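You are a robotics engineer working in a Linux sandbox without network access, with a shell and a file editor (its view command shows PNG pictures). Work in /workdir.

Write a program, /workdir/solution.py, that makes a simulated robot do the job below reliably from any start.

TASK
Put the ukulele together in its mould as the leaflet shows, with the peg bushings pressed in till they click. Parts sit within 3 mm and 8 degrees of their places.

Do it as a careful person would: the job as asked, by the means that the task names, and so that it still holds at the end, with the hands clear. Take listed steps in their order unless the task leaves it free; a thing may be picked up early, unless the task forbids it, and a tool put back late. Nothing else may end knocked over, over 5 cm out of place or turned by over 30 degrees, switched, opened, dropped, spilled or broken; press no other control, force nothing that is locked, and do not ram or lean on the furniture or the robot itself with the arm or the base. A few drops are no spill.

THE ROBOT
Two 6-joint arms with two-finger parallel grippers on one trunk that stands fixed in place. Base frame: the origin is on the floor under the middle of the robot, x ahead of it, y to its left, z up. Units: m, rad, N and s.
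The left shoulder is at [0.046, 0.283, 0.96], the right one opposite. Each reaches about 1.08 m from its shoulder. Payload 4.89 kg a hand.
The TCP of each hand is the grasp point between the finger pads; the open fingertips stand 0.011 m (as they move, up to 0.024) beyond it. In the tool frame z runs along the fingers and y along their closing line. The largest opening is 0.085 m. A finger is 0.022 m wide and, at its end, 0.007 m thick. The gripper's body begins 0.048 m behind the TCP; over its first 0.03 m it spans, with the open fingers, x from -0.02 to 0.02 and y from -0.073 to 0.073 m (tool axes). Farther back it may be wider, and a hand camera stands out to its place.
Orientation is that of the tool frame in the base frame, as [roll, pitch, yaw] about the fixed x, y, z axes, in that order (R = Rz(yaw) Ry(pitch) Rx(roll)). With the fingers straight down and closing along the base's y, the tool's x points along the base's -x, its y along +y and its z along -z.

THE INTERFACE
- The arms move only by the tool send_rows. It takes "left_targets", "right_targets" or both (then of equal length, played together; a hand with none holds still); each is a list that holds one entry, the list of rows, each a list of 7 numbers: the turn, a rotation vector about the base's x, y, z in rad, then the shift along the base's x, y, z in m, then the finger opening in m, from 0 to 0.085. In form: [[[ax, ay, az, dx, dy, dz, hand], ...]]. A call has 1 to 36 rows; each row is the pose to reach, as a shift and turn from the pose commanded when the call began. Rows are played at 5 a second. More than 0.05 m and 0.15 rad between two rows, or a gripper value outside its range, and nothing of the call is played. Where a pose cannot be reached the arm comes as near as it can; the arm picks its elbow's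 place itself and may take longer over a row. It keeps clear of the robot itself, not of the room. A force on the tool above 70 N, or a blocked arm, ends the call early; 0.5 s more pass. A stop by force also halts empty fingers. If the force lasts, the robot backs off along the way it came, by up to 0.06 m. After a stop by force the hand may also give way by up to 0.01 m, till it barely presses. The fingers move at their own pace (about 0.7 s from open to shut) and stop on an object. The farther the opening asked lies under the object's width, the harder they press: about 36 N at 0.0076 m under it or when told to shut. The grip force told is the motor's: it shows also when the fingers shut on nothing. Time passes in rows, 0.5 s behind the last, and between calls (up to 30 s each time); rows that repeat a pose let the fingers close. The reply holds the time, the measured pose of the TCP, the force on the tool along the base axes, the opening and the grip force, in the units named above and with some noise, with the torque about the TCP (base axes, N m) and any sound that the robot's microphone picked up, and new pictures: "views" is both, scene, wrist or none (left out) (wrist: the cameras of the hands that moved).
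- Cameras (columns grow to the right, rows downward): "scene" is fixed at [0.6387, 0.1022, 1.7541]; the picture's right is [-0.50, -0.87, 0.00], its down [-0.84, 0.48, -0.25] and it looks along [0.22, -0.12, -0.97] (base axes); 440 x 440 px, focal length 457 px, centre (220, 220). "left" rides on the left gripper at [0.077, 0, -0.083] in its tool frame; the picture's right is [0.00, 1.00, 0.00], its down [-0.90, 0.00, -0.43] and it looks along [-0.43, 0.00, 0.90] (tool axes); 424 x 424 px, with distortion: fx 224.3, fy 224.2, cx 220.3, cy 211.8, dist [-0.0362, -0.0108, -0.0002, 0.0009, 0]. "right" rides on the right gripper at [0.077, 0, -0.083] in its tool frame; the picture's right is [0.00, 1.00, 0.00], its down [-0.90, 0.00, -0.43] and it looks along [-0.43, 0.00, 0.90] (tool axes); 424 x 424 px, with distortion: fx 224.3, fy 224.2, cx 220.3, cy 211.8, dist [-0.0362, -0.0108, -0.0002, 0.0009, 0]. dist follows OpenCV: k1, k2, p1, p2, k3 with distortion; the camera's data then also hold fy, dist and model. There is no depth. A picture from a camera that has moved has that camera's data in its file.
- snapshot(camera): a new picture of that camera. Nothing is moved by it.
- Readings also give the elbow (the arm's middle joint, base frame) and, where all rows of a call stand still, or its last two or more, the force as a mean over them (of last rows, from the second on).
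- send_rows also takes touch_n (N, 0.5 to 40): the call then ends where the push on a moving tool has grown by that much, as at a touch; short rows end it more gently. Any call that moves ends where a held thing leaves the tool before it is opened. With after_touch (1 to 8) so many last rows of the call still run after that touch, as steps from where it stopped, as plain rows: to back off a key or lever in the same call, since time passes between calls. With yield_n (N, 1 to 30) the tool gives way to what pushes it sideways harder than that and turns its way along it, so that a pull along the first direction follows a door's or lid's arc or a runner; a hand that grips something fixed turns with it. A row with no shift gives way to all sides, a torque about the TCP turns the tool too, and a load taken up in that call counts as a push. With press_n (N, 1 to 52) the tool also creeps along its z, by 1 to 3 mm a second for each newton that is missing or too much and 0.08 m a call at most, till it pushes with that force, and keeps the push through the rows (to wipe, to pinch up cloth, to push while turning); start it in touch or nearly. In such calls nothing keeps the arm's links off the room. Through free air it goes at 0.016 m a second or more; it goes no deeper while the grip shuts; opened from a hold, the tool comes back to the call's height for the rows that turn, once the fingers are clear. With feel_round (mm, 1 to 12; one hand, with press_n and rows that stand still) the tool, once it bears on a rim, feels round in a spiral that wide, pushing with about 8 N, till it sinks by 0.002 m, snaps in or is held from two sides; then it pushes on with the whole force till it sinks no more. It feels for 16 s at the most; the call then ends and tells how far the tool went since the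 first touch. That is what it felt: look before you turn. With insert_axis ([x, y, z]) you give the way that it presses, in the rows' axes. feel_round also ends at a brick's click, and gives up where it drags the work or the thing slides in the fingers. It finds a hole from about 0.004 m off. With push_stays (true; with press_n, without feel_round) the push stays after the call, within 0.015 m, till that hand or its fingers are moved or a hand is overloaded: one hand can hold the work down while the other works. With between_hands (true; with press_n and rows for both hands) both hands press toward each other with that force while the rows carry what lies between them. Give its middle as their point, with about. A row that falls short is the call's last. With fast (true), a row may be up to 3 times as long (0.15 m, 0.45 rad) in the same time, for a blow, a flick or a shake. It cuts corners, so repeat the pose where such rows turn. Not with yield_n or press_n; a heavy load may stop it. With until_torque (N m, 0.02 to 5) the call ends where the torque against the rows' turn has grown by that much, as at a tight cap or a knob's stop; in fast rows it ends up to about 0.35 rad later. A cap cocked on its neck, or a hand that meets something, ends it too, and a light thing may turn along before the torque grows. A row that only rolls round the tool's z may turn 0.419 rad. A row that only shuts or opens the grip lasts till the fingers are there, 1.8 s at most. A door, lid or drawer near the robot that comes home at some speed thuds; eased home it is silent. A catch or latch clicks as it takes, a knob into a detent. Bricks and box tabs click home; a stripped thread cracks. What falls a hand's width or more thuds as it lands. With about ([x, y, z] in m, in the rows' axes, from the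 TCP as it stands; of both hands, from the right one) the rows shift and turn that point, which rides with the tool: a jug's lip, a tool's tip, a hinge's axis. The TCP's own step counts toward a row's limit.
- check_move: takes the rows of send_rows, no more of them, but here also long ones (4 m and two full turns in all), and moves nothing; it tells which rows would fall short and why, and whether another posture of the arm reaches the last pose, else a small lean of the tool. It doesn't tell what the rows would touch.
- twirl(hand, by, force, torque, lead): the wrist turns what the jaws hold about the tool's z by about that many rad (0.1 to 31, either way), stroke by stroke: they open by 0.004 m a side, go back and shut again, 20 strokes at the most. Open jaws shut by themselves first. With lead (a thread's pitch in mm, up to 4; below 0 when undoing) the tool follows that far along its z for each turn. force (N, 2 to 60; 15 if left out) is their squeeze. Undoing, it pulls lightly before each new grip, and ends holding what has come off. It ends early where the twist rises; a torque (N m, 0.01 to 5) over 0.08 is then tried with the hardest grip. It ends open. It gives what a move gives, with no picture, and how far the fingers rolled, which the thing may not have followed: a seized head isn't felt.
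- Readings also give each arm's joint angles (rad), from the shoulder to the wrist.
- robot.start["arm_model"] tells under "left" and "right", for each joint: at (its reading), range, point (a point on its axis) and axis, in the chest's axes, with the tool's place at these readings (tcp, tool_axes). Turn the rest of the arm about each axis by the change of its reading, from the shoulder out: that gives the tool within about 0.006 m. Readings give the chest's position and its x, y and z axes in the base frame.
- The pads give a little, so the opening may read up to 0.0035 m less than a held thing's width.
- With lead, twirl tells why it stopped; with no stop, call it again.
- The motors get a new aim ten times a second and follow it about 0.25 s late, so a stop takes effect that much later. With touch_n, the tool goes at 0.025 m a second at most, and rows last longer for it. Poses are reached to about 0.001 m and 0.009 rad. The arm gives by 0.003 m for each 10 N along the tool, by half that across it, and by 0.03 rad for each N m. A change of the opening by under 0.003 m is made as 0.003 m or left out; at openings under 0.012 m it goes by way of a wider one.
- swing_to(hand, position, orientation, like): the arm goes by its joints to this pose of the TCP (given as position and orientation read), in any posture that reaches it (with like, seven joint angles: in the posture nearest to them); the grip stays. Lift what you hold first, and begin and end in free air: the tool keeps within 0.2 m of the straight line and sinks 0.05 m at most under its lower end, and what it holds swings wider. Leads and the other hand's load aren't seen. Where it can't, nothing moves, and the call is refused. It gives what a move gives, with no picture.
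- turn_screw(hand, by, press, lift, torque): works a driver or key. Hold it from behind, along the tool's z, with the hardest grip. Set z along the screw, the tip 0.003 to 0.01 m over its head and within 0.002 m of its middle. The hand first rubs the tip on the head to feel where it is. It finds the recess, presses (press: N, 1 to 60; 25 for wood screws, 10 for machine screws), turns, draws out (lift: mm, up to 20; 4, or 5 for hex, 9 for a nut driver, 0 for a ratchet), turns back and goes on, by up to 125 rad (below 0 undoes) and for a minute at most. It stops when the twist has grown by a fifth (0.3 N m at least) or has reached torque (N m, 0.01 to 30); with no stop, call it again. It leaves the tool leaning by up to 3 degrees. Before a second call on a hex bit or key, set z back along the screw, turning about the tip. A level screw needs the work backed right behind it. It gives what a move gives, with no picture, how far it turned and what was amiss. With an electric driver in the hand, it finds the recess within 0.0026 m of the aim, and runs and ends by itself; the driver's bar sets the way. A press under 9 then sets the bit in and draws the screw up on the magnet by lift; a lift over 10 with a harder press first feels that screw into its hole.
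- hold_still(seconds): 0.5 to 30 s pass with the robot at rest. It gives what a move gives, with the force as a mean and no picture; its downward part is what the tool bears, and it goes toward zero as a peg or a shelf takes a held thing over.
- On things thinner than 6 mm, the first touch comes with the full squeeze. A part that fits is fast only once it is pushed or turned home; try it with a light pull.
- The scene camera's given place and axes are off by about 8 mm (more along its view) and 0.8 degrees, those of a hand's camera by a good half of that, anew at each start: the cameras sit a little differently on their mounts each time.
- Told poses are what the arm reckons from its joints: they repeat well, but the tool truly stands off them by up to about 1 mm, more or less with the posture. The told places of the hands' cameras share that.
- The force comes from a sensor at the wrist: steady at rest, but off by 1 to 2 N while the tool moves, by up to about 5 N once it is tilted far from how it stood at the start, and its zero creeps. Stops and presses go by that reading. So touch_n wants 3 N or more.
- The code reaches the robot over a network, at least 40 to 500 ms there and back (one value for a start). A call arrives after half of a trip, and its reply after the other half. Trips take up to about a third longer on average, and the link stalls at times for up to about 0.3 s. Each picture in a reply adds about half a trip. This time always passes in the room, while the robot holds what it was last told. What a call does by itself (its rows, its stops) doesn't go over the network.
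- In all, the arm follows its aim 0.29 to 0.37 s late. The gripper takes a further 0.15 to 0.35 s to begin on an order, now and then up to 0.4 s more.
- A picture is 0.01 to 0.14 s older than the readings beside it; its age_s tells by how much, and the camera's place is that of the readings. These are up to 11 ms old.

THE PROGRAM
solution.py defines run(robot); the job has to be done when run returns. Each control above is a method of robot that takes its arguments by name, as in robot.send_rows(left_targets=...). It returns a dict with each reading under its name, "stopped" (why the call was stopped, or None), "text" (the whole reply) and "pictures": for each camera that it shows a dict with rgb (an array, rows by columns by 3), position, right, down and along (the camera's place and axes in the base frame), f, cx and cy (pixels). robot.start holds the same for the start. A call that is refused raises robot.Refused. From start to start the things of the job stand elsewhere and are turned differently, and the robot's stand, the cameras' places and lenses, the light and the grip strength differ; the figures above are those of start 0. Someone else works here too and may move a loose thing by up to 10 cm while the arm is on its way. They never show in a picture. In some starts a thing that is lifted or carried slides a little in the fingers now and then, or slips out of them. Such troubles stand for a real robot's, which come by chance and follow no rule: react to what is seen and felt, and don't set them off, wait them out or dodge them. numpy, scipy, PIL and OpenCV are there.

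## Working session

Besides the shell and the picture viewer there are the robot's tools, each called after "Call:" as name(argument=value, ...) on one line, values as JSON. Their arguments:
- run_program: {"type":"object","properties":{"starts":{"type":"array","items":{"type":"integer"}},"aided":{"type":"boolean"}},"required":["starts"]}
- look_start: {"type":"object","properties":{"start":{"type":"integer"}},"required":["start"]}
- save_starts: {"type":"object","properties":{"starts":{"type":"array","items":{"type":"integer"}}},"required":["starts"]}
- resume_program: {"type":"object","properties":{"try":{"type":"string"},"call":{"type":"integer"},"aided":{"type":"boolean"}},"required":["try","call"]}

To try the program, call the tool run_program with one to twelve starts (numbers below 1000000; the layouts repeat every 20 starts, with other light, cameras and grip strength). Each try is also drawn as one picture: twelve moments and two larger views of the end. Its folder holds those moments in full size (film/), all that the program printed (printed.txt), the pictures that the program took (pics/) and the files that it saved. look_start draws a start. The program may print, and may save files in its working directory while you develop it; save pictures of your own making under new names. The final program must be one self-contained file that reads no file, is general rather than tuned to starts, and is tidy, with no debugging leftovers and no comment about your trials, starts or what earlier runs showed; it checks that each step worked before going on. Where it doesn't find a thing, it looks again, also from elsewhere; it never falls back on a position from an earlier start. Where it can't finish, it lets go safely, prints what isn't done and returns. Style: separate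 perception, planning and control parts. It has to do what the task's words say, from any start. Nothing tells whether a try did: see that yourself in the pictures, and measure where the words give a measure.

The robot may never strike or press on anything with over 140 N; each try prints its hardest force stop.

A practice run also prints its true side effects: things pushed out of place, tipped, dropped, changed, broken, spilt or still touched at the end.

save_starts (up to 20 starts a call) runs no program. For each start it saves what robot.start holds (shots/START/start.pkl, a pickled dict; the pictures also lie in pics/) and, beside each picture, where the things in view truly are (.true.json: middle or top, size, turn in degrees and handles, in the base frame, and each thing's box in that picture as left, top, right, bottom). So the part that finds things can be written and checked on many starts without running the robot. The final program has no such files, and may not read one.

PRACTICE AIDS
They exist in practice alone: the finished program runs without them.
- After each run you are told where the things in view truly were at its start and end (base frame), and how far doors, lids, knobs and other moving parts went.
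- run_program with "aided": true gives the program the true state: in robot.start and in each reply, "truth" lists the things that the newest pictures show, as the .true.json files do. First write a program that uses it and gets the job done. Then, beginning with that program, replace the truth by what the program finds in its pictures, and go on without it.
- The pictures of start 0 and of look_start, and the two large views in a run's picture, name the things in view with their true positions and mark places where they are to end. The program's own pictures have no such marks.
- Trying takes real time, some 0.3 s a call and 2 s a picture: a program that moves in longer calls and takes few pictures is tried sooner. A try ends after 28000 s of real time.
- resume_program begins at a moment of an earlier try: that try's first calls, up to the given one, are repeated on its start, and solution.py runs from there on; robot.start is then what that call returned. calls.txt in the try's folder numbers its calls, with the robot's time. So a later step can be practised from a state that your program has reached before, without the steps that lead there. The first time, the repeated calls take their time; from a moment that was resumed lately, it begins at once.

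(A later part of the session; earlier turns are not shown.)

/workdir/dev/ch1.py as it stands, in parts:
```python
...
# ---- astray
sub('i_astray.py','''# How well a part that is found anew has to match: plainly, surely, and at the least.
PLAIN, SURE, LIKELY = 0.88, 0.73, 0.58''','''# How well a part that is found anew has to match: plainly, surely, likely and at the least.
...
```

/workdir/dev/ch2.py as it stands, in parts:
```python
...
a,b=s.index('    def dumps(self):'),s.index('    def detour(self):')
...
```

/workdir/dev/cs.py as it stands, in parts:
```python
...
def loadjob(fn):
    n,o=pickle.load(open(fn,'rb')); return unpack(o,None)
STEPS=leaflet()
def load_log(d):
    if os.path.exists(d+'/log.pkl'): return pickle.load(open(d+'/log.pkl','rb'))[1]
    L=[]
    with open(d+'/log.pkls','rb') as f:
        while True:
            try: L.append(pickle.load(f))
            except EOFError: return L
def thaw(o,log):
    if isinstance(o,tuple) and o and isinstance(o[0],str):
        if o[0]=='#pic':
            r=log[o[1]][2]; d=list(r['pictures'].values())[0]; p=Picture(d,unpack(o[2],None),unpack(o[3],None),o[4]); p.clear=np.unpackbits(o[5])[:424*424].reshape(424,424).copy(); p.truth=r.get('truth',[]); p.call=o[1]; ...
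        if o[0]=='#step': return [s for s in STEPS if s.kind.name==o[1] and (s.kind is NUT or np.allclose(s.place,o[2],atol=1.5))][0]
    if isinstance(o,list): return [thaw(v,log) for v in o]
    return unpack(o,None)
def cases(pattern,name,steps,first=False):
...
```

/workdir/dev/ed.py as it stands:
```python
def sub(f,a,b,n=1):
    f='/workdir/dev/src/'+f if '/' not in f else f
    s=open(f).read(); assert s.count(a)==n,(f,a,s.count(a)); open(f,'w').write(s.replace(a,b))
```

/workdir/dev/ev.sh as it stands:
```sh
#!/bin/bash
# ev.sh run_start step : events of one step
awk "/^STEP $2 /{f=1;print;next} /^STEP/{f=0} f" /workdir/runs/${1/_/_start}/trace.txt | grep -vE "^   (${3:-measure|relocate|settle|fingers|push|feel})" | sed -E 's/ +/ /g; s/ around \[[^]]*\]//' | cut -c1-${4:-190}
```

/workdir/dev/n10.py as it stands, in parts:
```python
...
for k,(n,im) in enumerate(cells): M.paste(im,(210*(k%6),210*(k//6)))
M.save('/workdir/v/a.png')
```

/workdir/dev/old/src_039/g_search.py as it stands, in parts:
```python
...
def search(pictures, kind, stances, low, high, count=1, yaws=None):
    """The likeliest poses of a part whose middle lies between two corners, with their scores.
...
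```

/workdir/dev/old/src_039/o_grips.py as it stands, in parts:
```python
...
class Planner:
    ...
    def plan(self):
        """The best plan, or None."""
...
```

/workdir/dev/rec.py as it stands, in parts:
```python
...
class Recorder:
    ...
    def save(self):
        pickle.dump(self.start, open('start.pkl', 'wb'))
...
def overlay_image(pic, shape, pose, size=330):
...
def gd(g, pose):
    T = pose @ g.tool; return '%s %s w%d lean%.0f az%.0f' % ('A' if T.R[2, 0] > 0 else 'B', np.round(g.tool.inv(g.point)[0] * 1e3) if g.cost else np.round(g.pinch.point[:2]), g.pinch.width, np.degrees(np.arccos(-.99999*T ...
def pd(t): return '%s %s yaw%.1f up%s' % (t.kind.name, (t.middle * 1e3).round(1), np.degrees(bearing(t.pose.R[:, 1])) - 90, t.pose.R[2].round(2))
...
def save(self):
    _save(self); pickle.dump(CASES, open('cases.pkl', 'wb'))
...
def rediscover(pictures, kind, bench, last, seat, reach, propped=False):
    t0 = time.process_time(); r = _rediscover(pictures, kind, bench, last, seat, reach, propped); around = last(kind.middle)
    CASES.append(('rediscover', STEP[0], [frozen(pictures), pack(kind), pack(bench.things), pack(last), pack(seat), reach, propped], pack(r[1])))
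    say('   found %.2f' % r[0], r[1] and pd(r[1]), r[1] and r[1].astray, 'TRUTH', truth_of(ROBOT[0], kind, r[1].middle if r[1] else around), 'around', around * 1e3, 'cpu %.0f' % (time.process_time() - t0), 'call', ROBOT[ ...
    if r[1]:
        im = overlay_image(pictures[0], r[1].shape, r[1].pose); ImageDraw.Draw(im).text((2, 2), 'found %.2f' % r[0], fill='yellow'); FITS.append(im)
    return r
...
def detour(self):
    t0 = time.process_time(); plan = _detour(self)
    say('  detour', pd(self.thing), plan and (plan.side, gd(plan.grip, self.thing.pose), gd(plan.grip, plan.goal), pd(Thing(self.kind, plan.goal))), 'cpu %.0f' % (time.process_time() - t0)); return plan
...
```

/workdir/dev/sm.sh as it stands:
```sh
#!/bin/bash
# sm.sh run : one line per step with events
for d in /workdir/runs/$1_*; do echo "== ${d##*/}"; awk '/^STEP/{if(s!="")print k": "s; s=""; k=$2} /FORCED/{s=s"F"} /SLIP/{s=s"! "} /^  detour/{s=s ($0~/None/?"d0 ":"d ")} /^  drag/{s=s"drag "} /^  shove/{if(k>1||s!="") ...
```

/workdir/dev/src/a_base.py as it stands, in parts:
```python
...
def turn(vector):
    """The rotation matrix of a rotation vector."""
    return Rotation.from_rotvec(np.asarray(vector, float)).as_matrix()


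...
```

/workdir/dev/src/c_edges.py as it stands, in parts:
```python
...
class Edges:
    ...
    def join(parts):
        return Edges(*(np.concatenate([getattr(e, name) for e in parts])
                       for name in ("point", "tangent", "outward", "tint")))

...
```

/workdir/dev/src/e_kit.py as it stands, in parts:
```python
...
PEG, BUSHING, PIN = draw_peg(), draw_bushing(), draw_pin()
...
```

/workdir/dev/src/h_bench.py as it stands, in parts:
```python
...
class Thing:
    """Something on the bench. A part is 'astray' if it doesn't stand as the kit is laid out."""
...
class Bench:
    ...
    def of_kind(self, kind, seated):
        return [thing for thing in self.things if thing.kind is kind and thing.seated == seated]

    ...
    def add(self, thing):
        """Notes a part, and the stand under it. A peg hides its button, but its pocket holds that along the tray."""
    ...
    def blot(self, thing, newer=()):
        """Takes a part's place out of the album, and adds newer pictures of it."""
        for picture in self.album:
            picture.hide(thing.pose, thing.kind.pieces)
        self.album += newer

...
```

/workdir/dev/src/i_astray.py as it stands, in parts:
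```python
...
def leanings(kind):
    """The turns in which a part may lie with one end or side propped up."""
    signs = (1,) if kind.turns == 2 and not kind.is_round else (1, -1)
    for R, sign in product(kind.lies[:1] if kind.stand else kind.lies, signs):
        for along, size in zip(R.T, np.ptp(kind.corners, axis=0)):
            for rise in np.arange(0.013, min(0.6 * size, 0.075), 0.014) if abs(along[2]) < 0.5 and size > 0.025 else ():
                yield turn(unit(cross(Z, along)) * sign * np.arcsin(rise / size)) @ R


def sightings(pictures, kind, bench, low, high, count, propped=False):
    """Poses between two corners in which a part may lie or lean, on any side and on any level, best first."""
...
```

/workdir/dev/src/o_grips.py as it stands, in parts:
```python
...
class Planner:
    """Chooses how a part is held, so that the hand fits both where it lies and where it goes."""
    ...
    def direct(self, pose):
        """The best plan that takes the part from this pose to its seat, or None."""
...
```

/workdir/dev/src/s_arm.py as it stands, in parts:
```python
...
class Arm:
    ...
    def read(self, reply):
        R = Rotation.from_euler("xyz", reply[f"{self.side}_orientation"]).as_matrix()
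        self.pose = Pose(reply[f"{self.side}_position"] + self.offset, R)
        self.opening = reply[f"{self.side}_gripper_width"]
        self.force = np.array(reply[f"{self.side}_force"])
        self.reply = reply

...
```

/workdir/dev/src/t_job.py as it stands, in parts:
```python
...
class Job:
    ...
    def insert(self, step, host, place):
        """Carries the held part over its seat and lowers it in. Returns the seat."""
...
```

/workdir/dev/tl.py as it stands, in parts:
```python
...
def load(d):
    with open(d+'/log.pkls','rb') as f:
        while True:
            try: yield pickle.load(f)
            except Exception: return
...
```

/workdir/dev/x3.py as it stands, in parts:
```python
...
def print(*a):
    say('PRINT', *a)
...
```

```bash
cd /workdir/dev; ./ev.sh 048_233 7 "relocate|measure|fingers [0-9]" 150 | tail -n +9 | head -30; cd ../runs; for d in 048_* 047_* 046_*; do awk -v d=${d: -3} '/^STEP/{s=$2} s==7 && /   lower/{printf "%s %s; ", d, $0}' $d/trace.txt; done | sed -E 's/ +/ /g'; echo; cd ../dev;  ./ev.sh 048_234 8 "relocate|measure|settle" 150 | head -60
```

```text
 sight moved [ 1.17 -2.17 -2.58] [-2.78 0.04 -0.36] ('truth', [-1.0, 0.8, -0.6], 3, 3)
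 settle 1 [ 0.12 -0.36 -0.19]
 feel 3.0 asked -52.1 went [ -0.4 0.3 -43.6] True F [-2.2 -2.2 -1. ] w 0.0408
 lower False [-1.48 -0.13 10.59]
 feel 15 asked 41.2 went [ 0.5 -0.1 41.4] False F [-1.4 -1.9 -1.3] w 0.0408
 sight moved [ 0.97 -1.49 -2.81] [-3.76 0.01 -0.24] ('truth', [-1.6, 0.2, 0.3], 4, 3)
 settle 1 [ 0.19 -0.1 -0.64]
 feel 3.0 asked -52.1 went [ -0.5 0.3 -28.3] True F [-1.8 -1.6 -1.1] w 0.0408
 lower False [-1.75 -0.3 25.42]
 feel 15 asked 26.4 went [ 0. -0.8 26.7] False F [-1.8 -1.2 -1.9] w 0.0408
 sight moved [ 0.29 -1.79 -1.18] [-1.99 0.05 -0.03] ('truth', [-1.0, 0.5, -1.0], 2, 2)
 settle 0 [-0.12 -0.03 0.31]
 feel 3.0 asked -52.1 went [ -0.2 -0.2 -26.2] True F [-2.2 -1.3 -0.7] w 0.0408
 lower False [-1.18 -0.57 28.7 ]
 feel 15 asked 23.4 went [ 0.2 0.1 23.2] False F [-1.8 -1.8 -1.2] w 0.0408
PRINT neck: the neck does not go in
 feel 2.5 asked -22.6 went [ 0.4 0.2 -20.7] True F [-1.6 -2.1 1.1] w 0.0408
 found 1.04 neck [887.9 195.5 768. ] yaw-90.4 up[0.01 0. 1. ] False TRUTH [([886.0, 194.0, 768.0], -90.0, 0)] cpu 15 call 892
 plan left neck [887.9 195.5 768. ] yaw-90.4 up[0.01 0. 1. ] | A [-100 0] w40 lean46 az-90 | A [-100 0] w40 lean46 az-90 call 892
 feel 4 asked -0.0 went [0. 0. 0.] False F [-2.2 -1.8 0.5] w 0.0549
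 sight moved [ 0.39 -0.34 0.27] [0.22 0.2 0.18] ('truth', [-1.9, 0.2, -0.3], 1, 0)
 settle 2 [-0.07 -0.17 0.23]
 feel 3.0 asked -52.1 went [ -0.5 -0.6 -52. ] False F [-1.4 -1.2 -0.2] w 0.0408
 feel 4 asked -4.0 went [ 0. -0.1 -2.9] False F [-1.5 -2.7 2.1] w 0.0408
 lower True [ 0.49 -0.86 -0.41]
233 lower False [-2.55 -0.16 32.39]; 233 lower False [-1.48 -0.13 10.59]; 233 lower False [-1.75 -0.3 25.42]; 233 lower False [-1.18 -0.57 28.7 ]; 233 lower True [ 0.49 -0.86 -0.41]; 234 lower True [-0.34 -0.02 -0.62]; 235 lower True [-0.61 0.03 -0.4 ]; 236 lower True [-0.04 0.06 -1.16]; 237 lower True [-0.65 -0.2 -1.16]; 238 lower True [-0.53 0.32 -0.18]; 239 lower True [-0.06 -0.38 0.01]; 240 lower True [-0.74 -0.02 0.45]; 225 lower True [-0.5 0.29 -0.81]; 226 lower True [-0.26 -0.05 -0.66]; 227 lower True [ 0.25 0.59 -0.59]; 228 lower True [-0.12 0.35 -0.37]; 229 lower True [-0.48 -0.3 -0.51]; 230 lower True [-0.58 0.02 -0.85]; 231 lower True [-0.43 -0.46 -0.23]; 232 lower True [-0.59 -0.32 -0.81]; 217 lower True [ 0.07 -0.47 0.13]; 218 lower True [ 0.26 -0.34 -0.26]; 219 lower True [-0.39 0.56 -0.29]; 220 lower True [-0.86 0.32 -1.07]; 221 lower True [-0.41 0.35 -0.58]; 222 lower True [-0.03 0.19 -0.51]; 223 lower True [-0.35 0.14 -0.48]; 224 lower True [ 0.05 -0.43 -0.62]; 
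STEP 8 peg bushing call 291 t 832.0 cpu 134 MB 257
 plan left peg bushing [ 821.3 -154.7 758.5] yaw-0.1 up[-0. 0. 1.] | A [0 0] w12 lean30 az30 | A [0 0] w12 lean30 az-30 call 291
 feel 4 asked -9.9 went [-0.1 -0.1 -9.7] False F [-0.7 2. -0.2] w 0.0192
 fingers 0.0 12.4 F [-0.5 2. 0.5]
 ! stopped in row 8 (left hand): the held thing left the tool; the commanded pose is now the measured one
PRINT peg bushing: the part slipped out of the fingers
 SLIP peg bushing after 10.9 s [ 4. 340.9 -5.4] call 299
 fingers 12.0 12.0 F [ 1.3 -0.6 -0.1]
 found 1.07 peg bushing [809.5 161.9 744.2] yaw-0.5 up[-0. 0. 1.] False TRUTH [([810.0, 160.0, 745.0], 85.0, 0)] cpu 5 call 307
 plan left peg bushing [809.5 161.9 744.2] yaw-0.5 up[-0. 0. 1.] | A [0 0] w12 lean26 az-46 | A [0 0] w12 lean26 az-30 call 307
 feel 4 asked -9.9 went [ 0. -0.1 -10.4] False F [ 0.3 0.4 -1. ] w 0.0192
 fingers 0.0 12.8 F [ 0.3 0.5 -0.8]
 sight moved [0.77 1.11 0.29] [ 0.11 0.15 -0.01] ('truth', [0.6, -1.6, -0.0], 1, 0)
 feel 3 asked -13.1 went [ 0.2 0. -2.7] True F [ 0.4 1.4 -0.1] w 0.0128
 feel 6 asked -10.1 went [ 0.4 0. -0.1] True F [0. 1.2 0.5] w 0.0128
 push (8.0, 8) went [-0.1 0.2 -0.4] F [0.3 1.3 7.8] 
 ! the left tool went since the first touch: [-0.0002, 0.0004, 0.0]
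 round (1,) went [-0.2 0.3 0. ] F [0.3 1.2 6.8] dt 17.3
 push (8.0, 5) went [ 0.5 -0.1 0. ] F [-0.1 1. 8.3] 
 push (1, 9) went [-1.3 -0.4 0.3] F [0. 1.3 0.1] 
 lower False [-0.3 0.22 18.91]
 sight moved [0.26 1.27 0.09] [0.11 0.19 0.04] ('truth', [-0.2, -1.9, 0.9], 1, 1)
 feel 3 asked -13.1 went [ 0.1 -0.3 -3.4] True F [0.1 1.4 0.3] w 0.0128
 feel 6 asked -9.6 went [0.3 0. 0. ] True F [0.4 1.2 0.5] w 0.0128
 push (8.0, 8) went [-0.3 0.3 -0.2] F [0.1 0.6 7.9] 
 ! the left tool went since the first touch: [0.0006, -0.002, -0.0001]
 round (2,) went [ 0.6 -1.8 -0.3] F [0.3 2.1 7.3] dt 17.3
 push (8.0, 5) went [-0.1 0. -0.1] F [-0.2 2.7 8.5] 
 push (1, 9) went [-0.4 0.2 0.5] F [0.1 1.8 1.4] 
 lower False [-0.1 -1.64 18.54]
 sight moved [0.45 1.12 0.08] [ 0.15 0.17 -0.02] ('truth', [-0.3, -1.7, 1.0], 3, 1)
 feel 3 asked -13.2 went [ 0.2 -0.1 -12.8] False F [ 0. 0.6 -0.2] w 0.0128
 lower True [ 0.16 -0.02 9.58]
 fingers 18.8 18.4 F [-0.1 1.1 -0.2]
 fingers 7.5 8.0 F [-0.7 1.5 1.9]
 feel 3.0 asked -8.0 went [-0.7 0. 0. ] True F [-0.4 1.5 1. ] w 0.008 h 3.80
 push (34, 9) went [ 0.6 1.7 -0.6] F [-9.8 4.5 34.1] 
 ! stopped in row 1 (left hand): the force on the tool passed its limit at 70 N (the readings are from after the stop); the commanded pose is now the 
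 push (1, 9) went [ 0. -0.2 -3.6] F [-0.6 5.4 5. ] 
 fingers 14.0 14.8 F [ 0.2 4. -0.9]
 fingers 7.5 8.0 F [0.3 4.8 1.6]
 feel 3.0 asked -8.0 went [ 0.4 0.5 -1.2] True F [ 0. 4.4 -0.3] w 0.0076 h 0.94
 push (40, 9) went [ 1.8 -0.5 -1.2] F [-0.3 4.5 39.4] 
 push (1, 9) went [-1.3 0.4 1.2] F [0.2 6.8 1.2] 
 fingers 14.0 15.2 F [ 0.6 4.6 -1.1]
 fingers 7.5 8.0 F [1.1 5.8 0.8]
 feel 3.0 asked -8.0 went [ 0. 0.5 -0.4] True F [1.1 4.9 0.2] w 0.0076 h 1.70
 push (46, 9) went [ 2. -0.5 -1.9] F [-1.1 4.5 44.8] 
 push (1, 9) went [-2.4 0.7 1.7] F [1.9 7.9 0.3] 
 fingers 14.0 15.2 F [ 1.4 4.1 -0.8]
 fingers 7.5 7.2 F [ 0.8 6.2 -0.3]
 feel 3.0 asked -8.0 went [-0.5 0.2 -0.1] True F [ 0.9 4.3 -0.7] w 0.0072 h 1.62
 push (46, 9) went [ 2.5 -0.7 -1.6] F [-1.4 4.2 43.7] 
 push (1, 9) went [-2.2 0.6 1.4] F [1.1 5.5 2. ] 
 fingers 14.0 14.4 F [ 1.6 3.7 -0.7]
PRINT peg bushing: the bushing did not click
 found 1.05 peg bushing [974.4 258.1 809.5] yaw-90.0 up[-0. 0. -1.] True TRUTH [([974.0, 257.0, 804.0], 99.0, 0)] cpu 6 call 374
 detour peg bushing [974.4 258.1 809.5] yaw-90.0 up[-0. 0. -1.] ('left', 'A -5.0 w12 lean9 az-45', 'A -5.0 w12 lean9 az-135', 'peg bushing [705.2 267.
 feel 4 asked -16.6 went [ 0.3 0. -16.3] False F [0.8 0.8 0.5] w 0.018
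 fingers 0.0 12.4 F [0.5 0.9 0.2]
```

```bash
cd /workdir/dev; cat rp.py; cat > e3.py <<'E'
import sys; sys.path.insert(0,'/workdir/dev')
from ed import sub
sub('i_astray.py','''    """The turns in which a part may lie with one end or side propped up."""
''','''    """The turns in which a part may lie with one end or side propped up, or a peg may lean on its button."""
    if kind is PEG:
        yield from (turn(axis * angle) for axis, angle in product((X, Y), (0.3, 0.6)))
''')
E
python e3.py
```

```text
# rp.py run_start step [index] : load the bench as it was at a rediscover case
exec(open('/workdir/dev/cs.py').read())
import time
def situation(run,k,idx=0,near=None):
    d='/workdir/runs/'+run.replace('_','_start'); job=loadjob(d+'/state%02d.pkl'%k); b=job.bench
    C=[c for c in pickle.load(open(d+'/cases.pkl','rb')) if c[0]=='rediscover' and c[1]==k and c[3]]
    if near is not None: C=[c for c in C if np.linalg.norm(unpack(c[3],None).middle[:2]*1e3-near)<4]
    c=C[idx]; b.things=unpack(c[2][2],None); thing=unpack(c[3],None); b.things.append(thing); step=STEPS[k]
    host=b.of_kind(step.host,True)[0]
    return job,b,step,host,thing
```

```bash
cd /workdir/dev; cat > r5.py <<'E'
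# r5.py run step idx : replay best_find of a recorded case
exec(open('/workdir/dev/cs.py').read())
import time
run,k,idx=sys.argv[1],int(sys.argv[2]),int(sys.argv[3])
d='/workdir/runs/'+run.replace('_','_start'); job=loadjob(d+'/state%02d.pkl'%k); b=job.bench; log=load_log(d)
step=STEPS[k]; host=b.of_kind(step.host,True)[0]; b.blot(b.of_kind(step.kind,False)[0])
c=[c for c in pickle.load(open(d+'/cases.pkl','rb')) if c[0]=='rediscover' and c[1]==k][idx]
pics,kind,things,last,seat,reach,_=thaw(c[2],log); b.things=things
print([(t['centre'],t['yaw'],t['tilt']) for t in pics[0].truth if kind.name in t['name']])
for propped in (False,True):
    t=time.time(); s,th=rediscover(pics,kind,b,last,seat,reach,propped); print(s,th and pd(th),time.time()-t)
    if propped:
        for p in sightings(pics,kind,b,last(kind.middle)-reach,last(kind.middle)+reach,5,True): print('  ',pd(Thing(kind,p)))
M=Image.new('RGB',(990,330))
for j,p in enumerate(pics): M.paste(overlay_image(p,th.shape,th.pose),(330*j,0))
M.save('/workdir/v/a.png')
b.add(th); P=Planner(b,job.models,th,step,host.pose); plan=P.direct(th.pose); print(plan and (plan.side,gd(plan.grip,th.pose),gd(plan.grip,plan.goal)))
if not plan: plan=P.detour(); print('detour',plan and (plan.side,gd(plan.grip,th.pose),gd(plan.grip,plan.goal)))
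E
python r5.py 048_233 5 0
```

```text
[([0.975, 0.256, 0.791], -90.0, 0), ([0.813, 0.013, 0.769], -90.0, 0), ([0.945, 0.256, 0.791], -90.0, 0), ([0.876, 0.003, 0.763], -117.0, 32)]
0.4385919540229885 tuning peg [946.6 -66.2 832. ] yaw-156.1 up[ 0. -0.  1.] 14.249433755874634
0.7578506562356905 tuning peg [877.2   2.8 763.1] yaw64.4 up[0.   0.52 0.86] 19.56836199760437
   tuning peg [950.3 -61.7 820.6] yaw-253.1 up[-0.3   0.    0.96]
   tuning peg [957.5 -10.1 819.1] yaw-77.9 up[0.   0.3  0.96]
   tuning peg [877.1   3.1 763.2] yaw63.1 up[0.   0.56 0.83]
   tuning peg [945.5 -66.5 819.1] yaw-152.1 up[0.   0.3  0.96]
   tuning peg [947.9 -62.9 830.2] yaw-176.0 up[0.   0.56 0.83]
('left', 'A [0 0] w12 lean16 az16', 'A [0 0] w12 lean44 az15')
```

View /workdir/v/a.png

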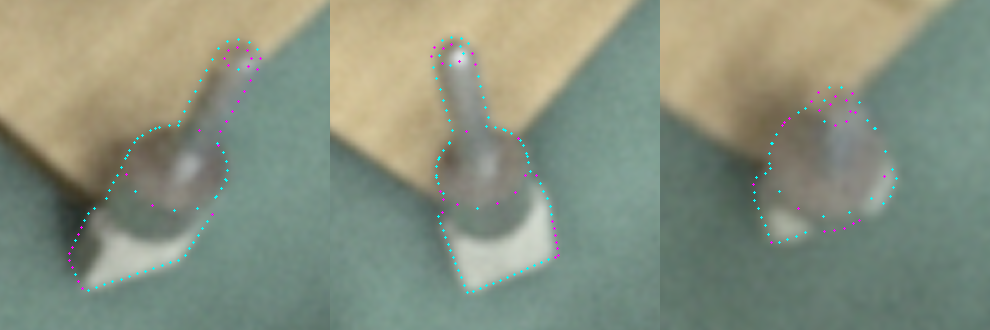

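```bash
cd /workdir/dev; ./ev.sh 048_238 8 "" 230 | head -40;  ./ev.sh 048_239 11 "" 230 | head -20; ./ev.sh 048_236 1 "relocate|measure_h|fingers|settle" 150 | tail -12
```

```text
STEP 8 peg bushing call 234 t 597.7 cpu 104 MB 263
 plan left peg bushing [ 811. -108.2 759. ] yaw0.2 up[0. 0. 1.] | A [0 0] w12 lean26 az-60 | A [0 0] w12 lean26 az-30 call 234
PRINT peg bushing: the peg bushing does not show where it was
 found 1.00 peg bushing [797.1 -13. 759.4] yaw-188.3 up[-0. 0.95 0.33] True TRUTH [([798.0, -11.0, 759.0], -143.0, 70)] cpu 6 call 244
 detour peg bushing [797.1 -13. 759.4] yaw-188.3 up[-0. 0.95 0.33] ('left', 'B 3.0 w13 lean3 az30', 'B 3.0 w13 lean3 az128', 'peg bushing [704.7 264.1 745.3] yaw-90.0 up[0. 0.95 0.33]') cpu 8
 found 1.04 peg bushing [705.1 264.2 745.3] yaw-87.4 up[0. 0.95 0.33] True TRUTH [([706.0, 266.0, 745.0], -41.0, 70)] cpu 3 call 265
 detour peg bushing [705.1 264.2 745.3] yaw-87.4 up[0. 0.95 0.33] ('right', 'A -6.0 w12 lean46 az3', 'B -6.0 w12 lean25 az-0', 'peg bushing [704.7 264.1 744.9] yaw90.0 up[0. 0. 1.]') cpu 0
 ! stopped in row 15 (right hand): the held thing left the tool; the commanded pose is now the measured one
PRINT peg bushing: the part slipped out of the fingers
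 SLIP peg bushing after 4.8 s [-33.4 -32.2 12.5] call 276
 found 1.05 peg bushing [728.2 185.2 744.7] yaw-90.0 up[ 0. 0. -1.] True TRUTH [([729.0, 187.0, 745.0], 51.0, 180)] cpu 3 call 285
 detour peg bushing [728.2 185.2 744.7] yaw-90.0 up[ 0. 0. -1.] ('left', 'B 7.0 w12 lean15 az75', 'B 7.0 w12 lean15 az-15', 'peg bushing [704.7 264.1 744.9] yaw-180.0 up[-0. 0. -1.]') cpu 25
 found 1.00 peg bushing [705.6 262.1 745.4] yaw-90.0 up[-0. 0. -1.] True TRUTH [([706.0, 264.0, 745.0], -39.0, 180)] cpu 3 call 303
 detour peg bushing [705.6 262.1 745.4] yaw-90.0 up[-0. 0. -1.] ('left', 'A -9.0 w7 lean50 az-180', 'B -9.0 w7 lean40 az-0', 'peg bushing [704.7 264.1 746.2] yaw90.0 up[0. 1. 0.]') cpu 18
 found 1.03 peg bushing [699.7 261.6 745.3] yaw89.6 up[0. 0.95 0.33] True TRUTH [([700.0, 263.0, 745.0], -105.0, 70)] cpu 3 call 321
 detour peg bushing [699.7 261.6 745.3] yaw89.6 up[0. 0.95 0.33] ('left', 'A -6.0 w12 lean46 az180', 'B -6.0 w12 lean25 az-0', 'peg bushing [704.7 264.1 744.9] yaw90.0 up[0. 0. 1.]') cpu 0
 found 1.08 peg bushing [704.7 263.2 745.1] yaw-0.3 up[ 0. -0. 1.] False TRUTH [([705.0, 265.0, 745.0], -127.0, 0)] cpu 3 call 339
 plan left peg bushing [704.7 263.2 745.1] yaw-0.3 up[ 0. -0. 1.] | A [0 0] w12 lean26 az-30 | A [0 0] w12 lean26 az-30 call 339
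 sight moved [-0.1 -0.81 0.58] [-0.1 0.08 0.01] ('truth', [-0.3, 1.8, -0.8], 1, 0)
 lower True [0.2 0.24 9.36]
 ! heard: snap
STEP 11 peg bushing call 484 t 1296.9 cpu 223 MB 303
 plan left peg bushing [ 812.7 -194.2 757.4] yaw0.1 up[0. 0. 1.] | A [0 0] w12 lean26 az-60 | A [0 0] w12 lean26 az-30 call 484
 ! stopped in row 19 (left hand): the held thing left the tool; the commanded pose is now the measured one
PRINT peg bushing: the part slipped out of the fingers
 SLIP peg bushing after 12.5 s [ 33.4 459.4 -7.6] call 491
 found 1.03 peg bushing [816.2 245.9 743.9] yaw-11.7 up[-0. 0.95 0.33] True TRUTH [([817.0, 244.0, 745.0], -23.0, 70)] cpu 9 call 499
 detour peg bushing [816.2 245.9 743.9] yaw-11.7 up[-0. 0.95 0.33] ('left', 'B 3.0 w12 lean3 az78', 'B 3.0 w12 lean3 az0', 'peg bushing [704.2 266.6 743.9] yaw-89.9 up[0. 0.95 0.33]') cpu 11
 found 1.02 peg bushing [703.6 267. 743.9] yaw-88.6 up[-0. 0.95 0.33] True TRUTH [([705.0, 266.0, 745.0], -102.0, 70)] cpu 5 call 517
 detour peg bushing [703.6 267. 743.9] yaw-88.6 up[-0. 0.95 0.33] ('right', 'A -6.0 w12 lean46 az1', 'B -6.0 w12 lean25 az0', 'peg bushing [704.2 266.6 743.5] yaw-269.9 up[0. 0. 1.]') cpu 1
 found 1.02 peg bushing [705.2 266.1 743.9] yaw-270.0 up[-0. 0. 1.] True TRUTH [([706.0, 265.0, 745.0], 54.0, 0)] cpu 6 call 538
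 plan left peg bushing [705.2 266.1 743.9] yaw-270.0 up[-0. 0. 1.] | A [0 0] w12 lean26 az-30 | A [0 0] w12 lean26 az-30 call 538
 sight moved [-0.26 0.01 -0.44] [0.03 0.04 0.06] ('truth', [1.1, -1.8, 1.2], 0, 0)
 lower True [-0.15 0.2 8.74]
 ! heard: snap
 found 1.03 long brace [996.4 310.7 745.1] yaw23.9 up[-0. -0. 1.] False TRUTH [([997.0, 311.0, 746.0], 24.0, 0)] cpu 12 call 97
 plan right long brace [996.4 310.7 745.1] yaw23.9 up[-0. -0. 1.] | A [ 0 60] w7 lean46 az-66 | A [0 0] w7 lean38 az-0 call 97
PRINT long brace: the long brace does not show where it was
 found 1.05 long brace [1004.7 360.2 745.4] yaw23.9 up[-0. -0. 1.] False TRUTH [([1005.0, 360.0, 746.0], 24.0, 0)] cpu 13 call 108
 plan right long brace [1004.7 360.2 745.4] yaw23.9 up[-0. -0. 1.] | A [ 0 60] w7 lean46 az-66 | A [0 0] w7 lean38 az-0 call 108
 feel 4 asked -13.8 went [ -0.2 0. -14.4] False F [ 1.8 -5. -1. ] w 0.0156
 sight moved [-0.76 -0.69 -0.18] [-0. 0.02 0.27] ('truth', [0.3, -0.3, 0.5], 0, 0)
 sight moved [-1.82 1.01 -0.32] [-0.14 0.15 -0.08] ('truth', [1.2, 0.2, -0.5], 0, 0)
 feel 4 asked -0.0 went [ 1.8 0.1 -0.4] True F [ 0.8 1.7 -1.6] w 0.0067
 feel 9 asked -11.8 went [-0.1 0.2 -6.7] False F [1.1 2.3 6.1] w 0.0067
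 rock True [ 0.19 -0.12 0.22]
 measure_seated [-0.55 -0.41 -0.11 -0.82 -0.03 -0.09] m0.99 a1.00 n179
```

```bash
cd /workdir/runs; for d in 048_start23[5-9] 048_start240; do echo "== $d"; awk '/^STEP 15/{f=1} /^STEP 16/{f=0} /^STEP 20/{f=1} f' $d/trace.txt | grep -E "STEP 20|feel|push|round|lower|PRINT|measure_host|fingers" | awk '/STEP 20/{g=1} g || !/measure_host|fingers/' | tail -n +2 | sed -E 's/ +/ /g' | cut -c1-100; done
```

```text
== 048_start235
 feel 4 asked -9.0 went [ 0.2 0.2 -2.3] True F [0.4 0.6 1.8] w 0.0032
 push (8.0, 8) went [ 0.1 0. -0.1] F [0. 0.4 7.3] 
 round (1,) went [ 0.7 -1.1 -5.3] F [-1.3 0.3 7.6] dt 17.0
 push (8.0, 5) went [ 0.1 0.1 -0.1] F [-0.6 -0.2 8.2] 
 push (1, 9) went [0. 0. 0.4] F [-0.2 0. 0.7] 
 lower True [-0.72 -1.12 0.33]
STEP 20 trueup call 528 t 1325.9
 measure_host [ -0.56 -0.05 -0.2 -0.14 -0.08 -15.34] m0.70 a0.57 n91
 measure_host [ 3.1 -1.96 -0.36 -0.14 0.12 -4.42] m0.38 a0.52 n111
 measure_host [ -0.55 1.42 -0.39 -0.17 -0.07 -14.63] m0.58 a0.51 n101
 measure_host [ -0.55 1.43 -0.38 -0.17 -0.07 -14.59] m0.59 a0.51 n101
 measure_host [ -0.57 -0.41 -0.36 -0.17 -0.07 -16.02] m0.73 a0.66 n91
 measure_host [ -0.59 -1.94 -0.48 -0.17 -0.04 -15.64] m0.96 a0.97 n91
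 feel 4 asked -10.6 went [ 0.1 0.1 -10.6] False F [ 0. -0.1 0.5] w 0.0336
 fingers 0.0 24.1 F [ 0.5 -0.9 0.5]
 fingers 30.1 29.9 F [-0.4 0.1 0.6]
 measure_host [-0.82 -1.24 -0.47 -0.07 -0.06 -8.33] m0.95 a0.96 n91
 feel 4 asked -10.6 went [ 0. 0.1 -10.4] False F [0.1 0.4 1.7] w 0.0328
 fingers 0.0 24.1 F [ 0. -0.7 1.2]
 fingers 30.1 29.9 F [0.5 0. 1.1]
 measure_host [ -0.94 -1.13 -0.57 -0.15 -0.05 -12.56] m0.92 a0.98 n91
 feel 4 asked -10.6 went [ 1.4 0.5 -10.8] False F [ 0.5 -0.4 1.3] w 0.0328
 fingers 0.0 24.1 F [ 0.2 -1.9 1.3]
 fingers 30.1 29.9 F [ 0.2 -0.3 0.9]
== 048_start236
 feel 4 asked -9.0 went [ 0.1 0.4 -2. ] True F [ 2.8 1. -0.4] w 0.0029
 push (8.0, 8) went [-0.2 -0.2 -0.2] F [3.4 1.8 8.1] 
 round (1,) went [-0.6 -1.3 -5.3] F [6.5 1.8 7.2] dt 17.1
 push (8.0, 5) went [-0.1 0.1 0. ] F [4.2 2.5 7.3] 
 push (1, 9) went [ 0.1 -0.1 0.1] F [5.5 2.7 1.6] 
 lower True [-0.92 0.5 0.39]
STEP 20 trueup call 491 t 1287.9
 measure_host [-1.71 -0.81 -0.47 -0. -0.1 -6.28] m0.96 a0.95 n97
 feel 4 asked -10.6 went [ 0.6 0.9 -10.5] False F [ 2.3 1.3 -1.1] w 0.0336
 fingers 0.0 24.0 F [ 2.3 -1.3 -1.1]
 fingers 30.0 30.0 F [ 2.7 1.3 -1.4]
 measure_host [-1.12 -0.32 -0.42 -0.14 -0.05 1.62] m0.96 a0.98 n91
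== 048_start237
 feel 4 asked -9.0 went [ 0.3 -0.3 -3.1] True F [-0.2 -0.3 1.5] w 0.0027
 push (8.0, 8) went [-0.1 -0.1 -3.9] F [-0.6 -1.2 9.4] 
 push (1, 9) went [-0.2 0.2 0.3] F [-0.3 -0.4 0.9] 
 lower True [-0.17 -0.15 0.68]
STEP 20 trueup call 575 t 1448.8
 measure_host [-1.5 -0.6 -0.47 -0.01 -0.01 -4.79] m0.93 a0.96 n91
 feel 4 asked -10.7 went [ 0. 0.2 -10.6] False F [-1.6 -1.8 1.5] w 0.0323
 fingers 0.0 23.900000000000002 F [-1.2 -3.5 1.2]
 fingers 29.9 30.0 F [-1.4 -0.4 0.8]
 measure_host [-0.56 0.45 -0.45 -0.01 0.03 -0.86] m0.90 a0.93 n91
== 048_start238
 feel 4 asked -9.0 went [ 0.3 -0.3 -6.8] True F [ 2.3 -0.3 0.7] w 0.0028
 lower True [-0.3 -0.26 0.75]
STEP 20 trueup call 615 t 1486.5
 measure_host [-1.08 0.21 -0.4 -0.17 -0.01 4.04] m0.92 a0.97 n91
== 048_start239
 feel 4 asked -9.0 went [ 0.5 0.2 -3. ] True F [-0.2 -0.8 1.9] w 0.0026
 push (8.0, 8) went [-0.7 -0.4 -2.4] F [-1.7 -1.5 6. ] 
 push (8.0, 6) went [-0.2 -0.1 0. ] F [ 2. -0.3 7.6] 
 push (8.0, 6) went [1.4 0.1 0. ] F [-4.2 -1.8 7.6] 
 push (8.0, 6) went [-2.6 0.3 0.1] F [ 2.3 -1.2 6.5] 
 push (8.0, 6) went [ 3.2 -0.1 -0.1] F [-5. -1.5 7.7] 
 push (8.0, 6) went [-0.1 -0.1 0. ] F [ 1.7 -0.1 7.6] 
 push (1, 9) went [-1.3 0.1 1. ] F [ 0. -1. 0.8] 
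 lower False [0.18 0.07 3.07]
 feel 15 asked 2.4 went [0.3 0. 1.8] False F [-0.3 -0.8 0.4] w 0.0026
 feel 4 asked -9.0 went [-0.6 -0.3 -5.9] True F [-0.2 -0.7 2. ] w 0.0026
 push (8.0, 8) went [-0.1 0. -0.2] F [-0.7 -0.9 7.4] 
 push (8.0, 6) went [ 0.1 -0.2 -2.2] F [2. 0. 8.8] 
 push (8.0, 6) went [0.8 0.4 0. ] F [-3.3 -2.1 7.8] 
 push (8.0, 6) went [-1.2 -0.2 0. ] F [ 2.2 -1.2 7. ] 
 push (8.0, 6) went [ 2. -0.1 -0.1] F [-7.3 -2. 9.5] 
 push (8.0, 6) went [-0.4 -0.2 0.1] F [ 1.1 -0.3 7.9] 
 push (1, 9) went [-0.3 0.2 0.6] F [-0.3 -0.8 1. ] 
 lower True [-0.27 -0.12 -0.33]
STEP 20 trueup call 921 t 2412.9
 measure_host [-0.78 2.13 -0.3 0.06 -0.04 17.2 ] m0.92 a0.95 n91
 feel 4 asked -10.5 went [ -0.1 0.1 -10.3] False F [-0.4 -0.8 0.6] w 0.0337
 fingers 0.0 24.1 F [-0.8 -1.8 0.9]
 fingers 30.1 30.0 F [ 0.1 -0.7 0.8]
 measure_host [-0.52 0.78 -0.34 -0.04 -0.04 11.61] m0.95 a0.97 n91
== 048_start240
 feel 4 asked -9.0 went [-0.1 0. -6.2] True F [1.1 0.7 1.1] w 0.0028
 push (8.0, 8) went [ 0. 0.1 -0.2] F [0.5 0.3 8.3] 
 push (8.0, 6) went [-0.4 -0.1 -0.1] F [3.2 1.3 7.8] 
 push (8.0, 6) went [ 1.2 -0.1 0.2] F [-1.6 0.5 8.4] 
 push (8.0, 6) went [-1.7 -0.3 0. ] F [6.1 0.6 6.3] 
 push (8.0, 6) went [ 2.9 0.3 -0.2] F [-3.7 -0.4 8.7] 
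 push (8.0, 6) went [-0.9 -0.2 0.1] F [3.4 0.9 8.3] 
 push (1, 9) went [-0.7 -0.2 0. ] F [1.3 0.5 0.5] 
 lower True [-0.24 -0.21 1.06]
STEP 20 trueup call 527 t 1240.2
 measure_host [-0.92 0.55 -0.51 -0.07 -0.05 1.05] m0.93 a0.98 n91
```

```bash
cd /workdir/dev; cat > f7.py <<'E'
import glob,re,numpy as np
for fn in sorted(glob.glob('/workdir/runs/04[5-8]_*/trace.txt')):
    step=None; groups={}
    for l in open(fn):
        if l.startswith('STEP'): step=l.split()[1]
        m=re.match(r'\s+found ([\d.]+) (.*?) ?(\[[^]]*\])? .*TRUTH \[\(\[([^]]*)\], (\S+), (\d+)\)\] around \[([^]]*)\].*call (\d+)',l)
        if m:
            p=re.search(r'\[([^]]*)\] yaw',l); T=np.array(eval(m[4])); A=np.array(m[7].split(),float)
            err=np.linalg.norm(np.array(p[1].split(),float)-T) if p else 999
            groups.setdefault((step,int(m[8])),[]).append((float(m[1]),err,np.linalg.norm((A-T)[:2]),T,m[6]))
    out=[];seen={}
    for (s,c),g in groups.items():
        b=max(g,key=lambda e:e[0])
        if b[0]<0.8 or b[1]>5:
            seen[s]=seen.get(s,0)+1
            if seen[s]<=5: out.append('s%s:%.2f%s(d%d t%s)'%(s,b[0],'ok' if b[1]<6 else 'X',b[2],b[4]))
    print(fn[14:17],fn[-13:-10],len(groups),' '.join(out))
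E
python f7.py
```

```text
045 211 31 s11:0.73ok(d0 t90) s12:0.68X(d4 t11) s12:0.62X(d42 t11) s12:0.42X(d338 t11) s12:0.66X(d101 t11) s12:0.35X(d255 t11)
045 212 31 s16:0.75X(d44 t85) s16:0.51X(d191 t1) s16:0.67X(d238 t1) s16:0.61X(d266 t1)
045 213 31 s6:0.70ok(d31 t111) s6:0.44X(d356 t111) s6:0.75ok(d24 t111) s6:0.75ok(d30 t90) s6:0.47X(d372 t90) s10:1.03X(d37 t0) s11:0.93X(d28 t0) s11:0.99X(d30 t0) s11:0.92X(d30 t0) s11:0.97X(d73 t0) s11:0.79X(d28 t0)
045 214 43 s4:0.78ok(d1 t0) s16:0.72X(d182 t1) s16:0.44X(d188 t6) s16:0.56X(d244 t6) s16:0.63X(d179 t1) s16:0.63X(d44 t1)
045 215 14 s7:0.38X(d9 t93) s7:0.38X(d3 t93) s7:0.36X(d129 t93) s7:0.41X(d354 t93) s7:0.33X(d68 t93)
045 216 17 s15:0.91X(d1 t0)
046 217 25 s3:0.55X(d5 t27) s3:0.45X(d301 t0) s3:0.53X(d4 t27) s3:0.41X(d264 t0) s3:0.43X(d301 t0)
046 218 25 s6:0.79ok(d0 t80) s6:0.76ok(d0 t80) s6:0.43X(d473 t0) s6:0.48X(d453 t0) s6:0.75ok(d0 t80) s11:0.95X(d28 t0) s11:0.81X(d30 t0) s11:0.69X(d28 t0) s11:0.47X(d232 t0) s11:0.65X(d30 t0)
046 219 23 s14:0.72ok(d1 t27) s14:0.04X(d127 t27) s14:0.27X(d487 t27) s14:0.39X(d165 t27) s14:0.37X(d154 t27)
046 220 7 s8:1.06X(d21 t0)
046 221 22 s12:0.69ok(d15 t16) s12:0.43X(d313 t16) s12:0.35X(d294 t16) s12:0.44X(d301 t16) s12:0.56X(d297 t16)
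046 222 14 
046 223 11 s10:0.87X(d60 t0) s10:0.79X(d270 t0) s10:1.07X(d270 t0)
046 224 16 s16:0.75X(d11 t83) s16:0.66X(d166 t83) s16:0.52X(d268 t1) s16:0.04X(d222 t1)
047 225 4 
047 226 5 
047 227 4 
047 228 4 
047 229 3 
047 230 3 
047 231 3 
047 232 2 
048 233 32 s5:0.44X(d45 t32) s5:0.48X(d277 t32) s5:0.46X(d177 t0) s5:0.49X(d276 t32) s5:0.53X(d277 t32)
048 234 77 s8:1.05ok(d1 t0) s14:0.79ok(d1 t0) s14:0.39X(d253 t90) s14:0.50X(d367 t90) s14:0.54X(d374 t90) s14:0.59X(d360 t90)
048 235 5 
048 236 4 
048 237 7 
048 238 10 
048 239 27 s14:0.65ok(d2 t63) s14:0.56X(d177 t63) s14:0.46X(d176 t63) s14:0.46X(d176 t63)
048 240 4 
```

```bash
cd /workdir/dev; ./sm.sh 046 | cut -c1-330; ./sm.sh 045 | cut -c1-330;  ./ev.sh 046_224 16 "" 200 | head -14; ./ev.sh 045_212 16 "" 200 | head -12; ./ev.sh 045_211 12 "" 200 | head -8
```

```text
== 046_start217
0: F! ! ;3: F! <tuning peg does not sh> <fingers missed tuning > drag <fingers missed tuning > <tuning peg does not sh> <tuning peg does not sh> d <tuning peg does not sh> <PRINT TROUBLE 3 tuning> ;14: F! ;18: F! ;
== 046_start218
6: F! d0 <there is no way to tak> d0 <there is no way to tak> d0 <there is no way to tak> d0 <there is no way to tak> d0 <there is no way to tak> d0 <there is no way to tak> <PRINT TROUBLE 6 tuning> ;11: <bushing did not click> <peg bushing does not s> <bushing did not click> d <peg bushing does not s> d d <fingers missed peg bu
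== 046_start219
2: F! d <fingers met something > d ! ;12: F! ;14: <nut does not show in i> <nut does not show wher> <nut does not show in i> d <nut does not show in i> ;16: <arm fell short> ;
== 046_start220
8: F! ;13: F! ;14: <nut does not show in i> ;15: F! d d <arm fell short> <arm fell short> <PRINT TROUBLE 15 arm f> ;16: <arm fell short> <PRINT TROUBLE 16 arm f> CRASH ;
== 046_start221
0: ! ;1: F! ;5: F! ;6: F! ;12: ! d0 drag d ;13: F! ;15: F! ;17: F! ;
== 046_start222
2: F! d <fingers missed soundbo> ;13: F! ;14: F! <nut does not show in i> ;15: F! d <fingers missed saddle> d <fingers missed saddle> d0 drag d d ;19: F! ;
== 046_start223
4: F! ;7: F! ;10: F! d d ;12: F! ;13: F! ;18: F! ;
== 046_start224
10: F! d d ;12: F! d ;14: F! ;16: <bridge pin does not sh> d <fingers missed bridge > d ! ;
== 045_start211
0: ! push push push push push push push ;1: F! ;3: F! ;6: F! ;8: ! d <fingers missed peg bus> d ;11: F! d d ;12: F! d ;13: F! d ! ;14: F! ;15: F! d ;16: F! ;18: F! <bridge pin does not sh> ;
== 045_start212
0: F! push push push push push push push push push ;2: F! ;4: F! ;6: F! ;7: F! ;10: <peg bushing does not s> F! ;12: F! d ;13: F! ;14: F! ;15: F! ;16: F! d <fingers missed bridge > d d ;17: F! ;19: F! ;
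== 045_start213
0: F! ;1: F! ;5: F! d ;6: <tuning peg does not go> d ! d0 <there is no way to tak> d0 <there is no way to tak> d0 <there is no way to tak> d0 <there is no way to tak> <PRINT TROUBLE 6 tuning> ;7: F! ;10: F! <bushing does not drop > d ;11: F! d <peg bushing does not s> <peg bushing does not s> <bushing did not click> drag d <peg 
== 045_start214
2: F! <soundboard does not sh> ;3: F! ;4: F! ;6: F! ;9: <peg bushing does not s> ;11: ! d d d ! d d d ;12: F! d ! d ;13: F! ;14: <nut does not show wher> d F! d <nut does not show in i> ;15: <saddle does not show w> d F! d <fingers missed saddle> d <fingers missed saddle> push d0 <there is no way to tak> d0 push d <fingers misse
== 045_start215
0: F! ;2: F! ;4: F! ;6: F! ;7: F! <PRINT TROUBLE 7 no nec> ;
== 045_start216
0: F! ;1: F! ;4: F! ;7: F! ;9: F! ;10: F! d d d d d ;12: F! d ;13: F! ;14: F! ;15: F! <fingers missed saddle> ;19: F! ;
STEP 16 bridge pin call 546 t 1383.0 cpu 236 MB 569
 plan right bridge pin [778. 60.9 760.4] yaw0.0 up[-0. -0. 1.] | A [0 0] w7 lean14 az0 | A [0 0] w7 lean14 az-15 call 546
 sight moved [ 0.16 -0.72 -0.54] [ 1.75 -0.25 -0.04] ('truth', [0.9, -2.2, -0.7], 5, 2)
 ! the right tool went since the first touch: [0.0, 0.0, -0.0005]
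 round (1,) went [ 0.1 -0.1 -0.7] F [0.9 1.7 7.7] dt 17.1
 lower False [-0.97 -0.41 22.12]
 sight moved [-0.52 -1.09 -0.15] [-0.68 1.23 -0.07] ('truth', [0.5, -2.2, -0.3], 5, 2)
 ! the right tool went since the first touch: [-0.0003, -0.0002, -0.0025]
 round (2,) went [-0.4 -0.4 -2.6] F [0.8 0.1 7.5] dt 17.1
 lower False [-1.05 -0.99 19.76]
 sight moved [-1.12 -0.36 -0.59] [-0.77 -1.88 -0.03] ('truth', [1.6, -2.4, 2.1], 8, 2)
 ! the right tool went since the first touch: [-0.0005, -0.0025, -0.0028]
 round (3,) went [-0.6 -2.4 -2.8] F [0.7 2.2 7.5] dt 17.0
 lower False [ 0.43 -3.73 17.04]
STEP 16 bridge pin call 751 t 1824.5 cpu 506 MB 658
 plan right bridge pin [776.1 59.5 759.3] yaw0.0 up[-0. -0. 1.] | A [0 0] w7 lean14 az0 | A [0 0] w7 lean14 az-15 call 751
 FORCED 0.6307634788854104
PRINT bridge pin: the part slipped out of the fingers
 SLIP bridge pin after 10.9 s [ 90.6 -189. 52.4] call 760
 found 0.62 bridge pin [841.1 -91.7 743.2] yaw-188.5 up[-0. 1. 0.07] True TRUTH [([842.0, -92.0, 743.0], -60.0, 85)] cpu 11 call 768
 found 0.75 bridge pin [ 777.5 -119. 756.8] yaw1.5 up[-0. 1. 0.07] True TRUTH [([842.0, -92.0, 743.0], -60.0, 85)] cpu 12 call 768
 found 0.51 bridge pin [934.5 72.2 755.4] yaw3.2 up[0. 1. 0.07] True TRUTH [([777.0, 26.0, 759.0], -90.0, 1)] cpu 5 call 795
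 found 0.49 bridge pin [934.4 72.2 755.3] yaw3.0 up[-0. 1. 0.07] True TRUTH [([777.0, 26.0, 759.0], -90.0, 1)] cpu 4 call 795
 found 0.62 bridge pin [945.5 206.3 813.3] yaw0.2 up[0. 1. 0.07] True TRUTH [([777.0, 26.0, 759.0], -90.0, 1)] cpu 5 call 801
 found 0.67 bridge pin [952.5 191.5 823.9] yaw-251.1 up[ 0. 0.72 -0.7 ] True TRUTH [([777.0, 26.0, 759.0], -90.0, 1)] cpu 4 call 801
 found 0.61 bridge pin [934.6 211.8 809.7] yaw-233.5 up[0. 1. 0.07] True TRUTH [([777.0, 26.0, 759.0], -90.0, 1)] cpu 6 call 807
STEP 12 fretboard call 690 t 1749.8 cpu 378 MB 656
 plan left fretboard [ 701.9 -130.7 754.5] yaw-89.9 up[-0. 0. 1.] | A [0 0] w41 lean46 az-90 | A [0 0] w41 lean46 az-90 call 690
 FORCED 0.8019549152301155
PRINT fretboard: the part slipped out of the fingers
 SLIP fretboard after 13.5 s [181.2 269.6 39.3] call 702
 found 0.50 fretboard [882.4 139.4 742.2] yaw-90.7 up[0. 0. 1.] True TRUTH [([884.0, 134.0, 765.0], -92.0, 11)] cpu 30 call 710
 found 0.68 fretboard [885.4 154.4 767.5] yaw-91.6 up[-0.19 -0. 0.98] True TRUTH [([884.0, 134.0, 765.0], -92.0, 11)] cpu 32 call 710
 found 0.62 fretboard [848.3 96.5 763.4] yaw-190.9 up[-0. -1. -0.] True TRUTH [([884.0, 134.0, 765.0], -92.0, 11)] cpu 16 call 738
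```

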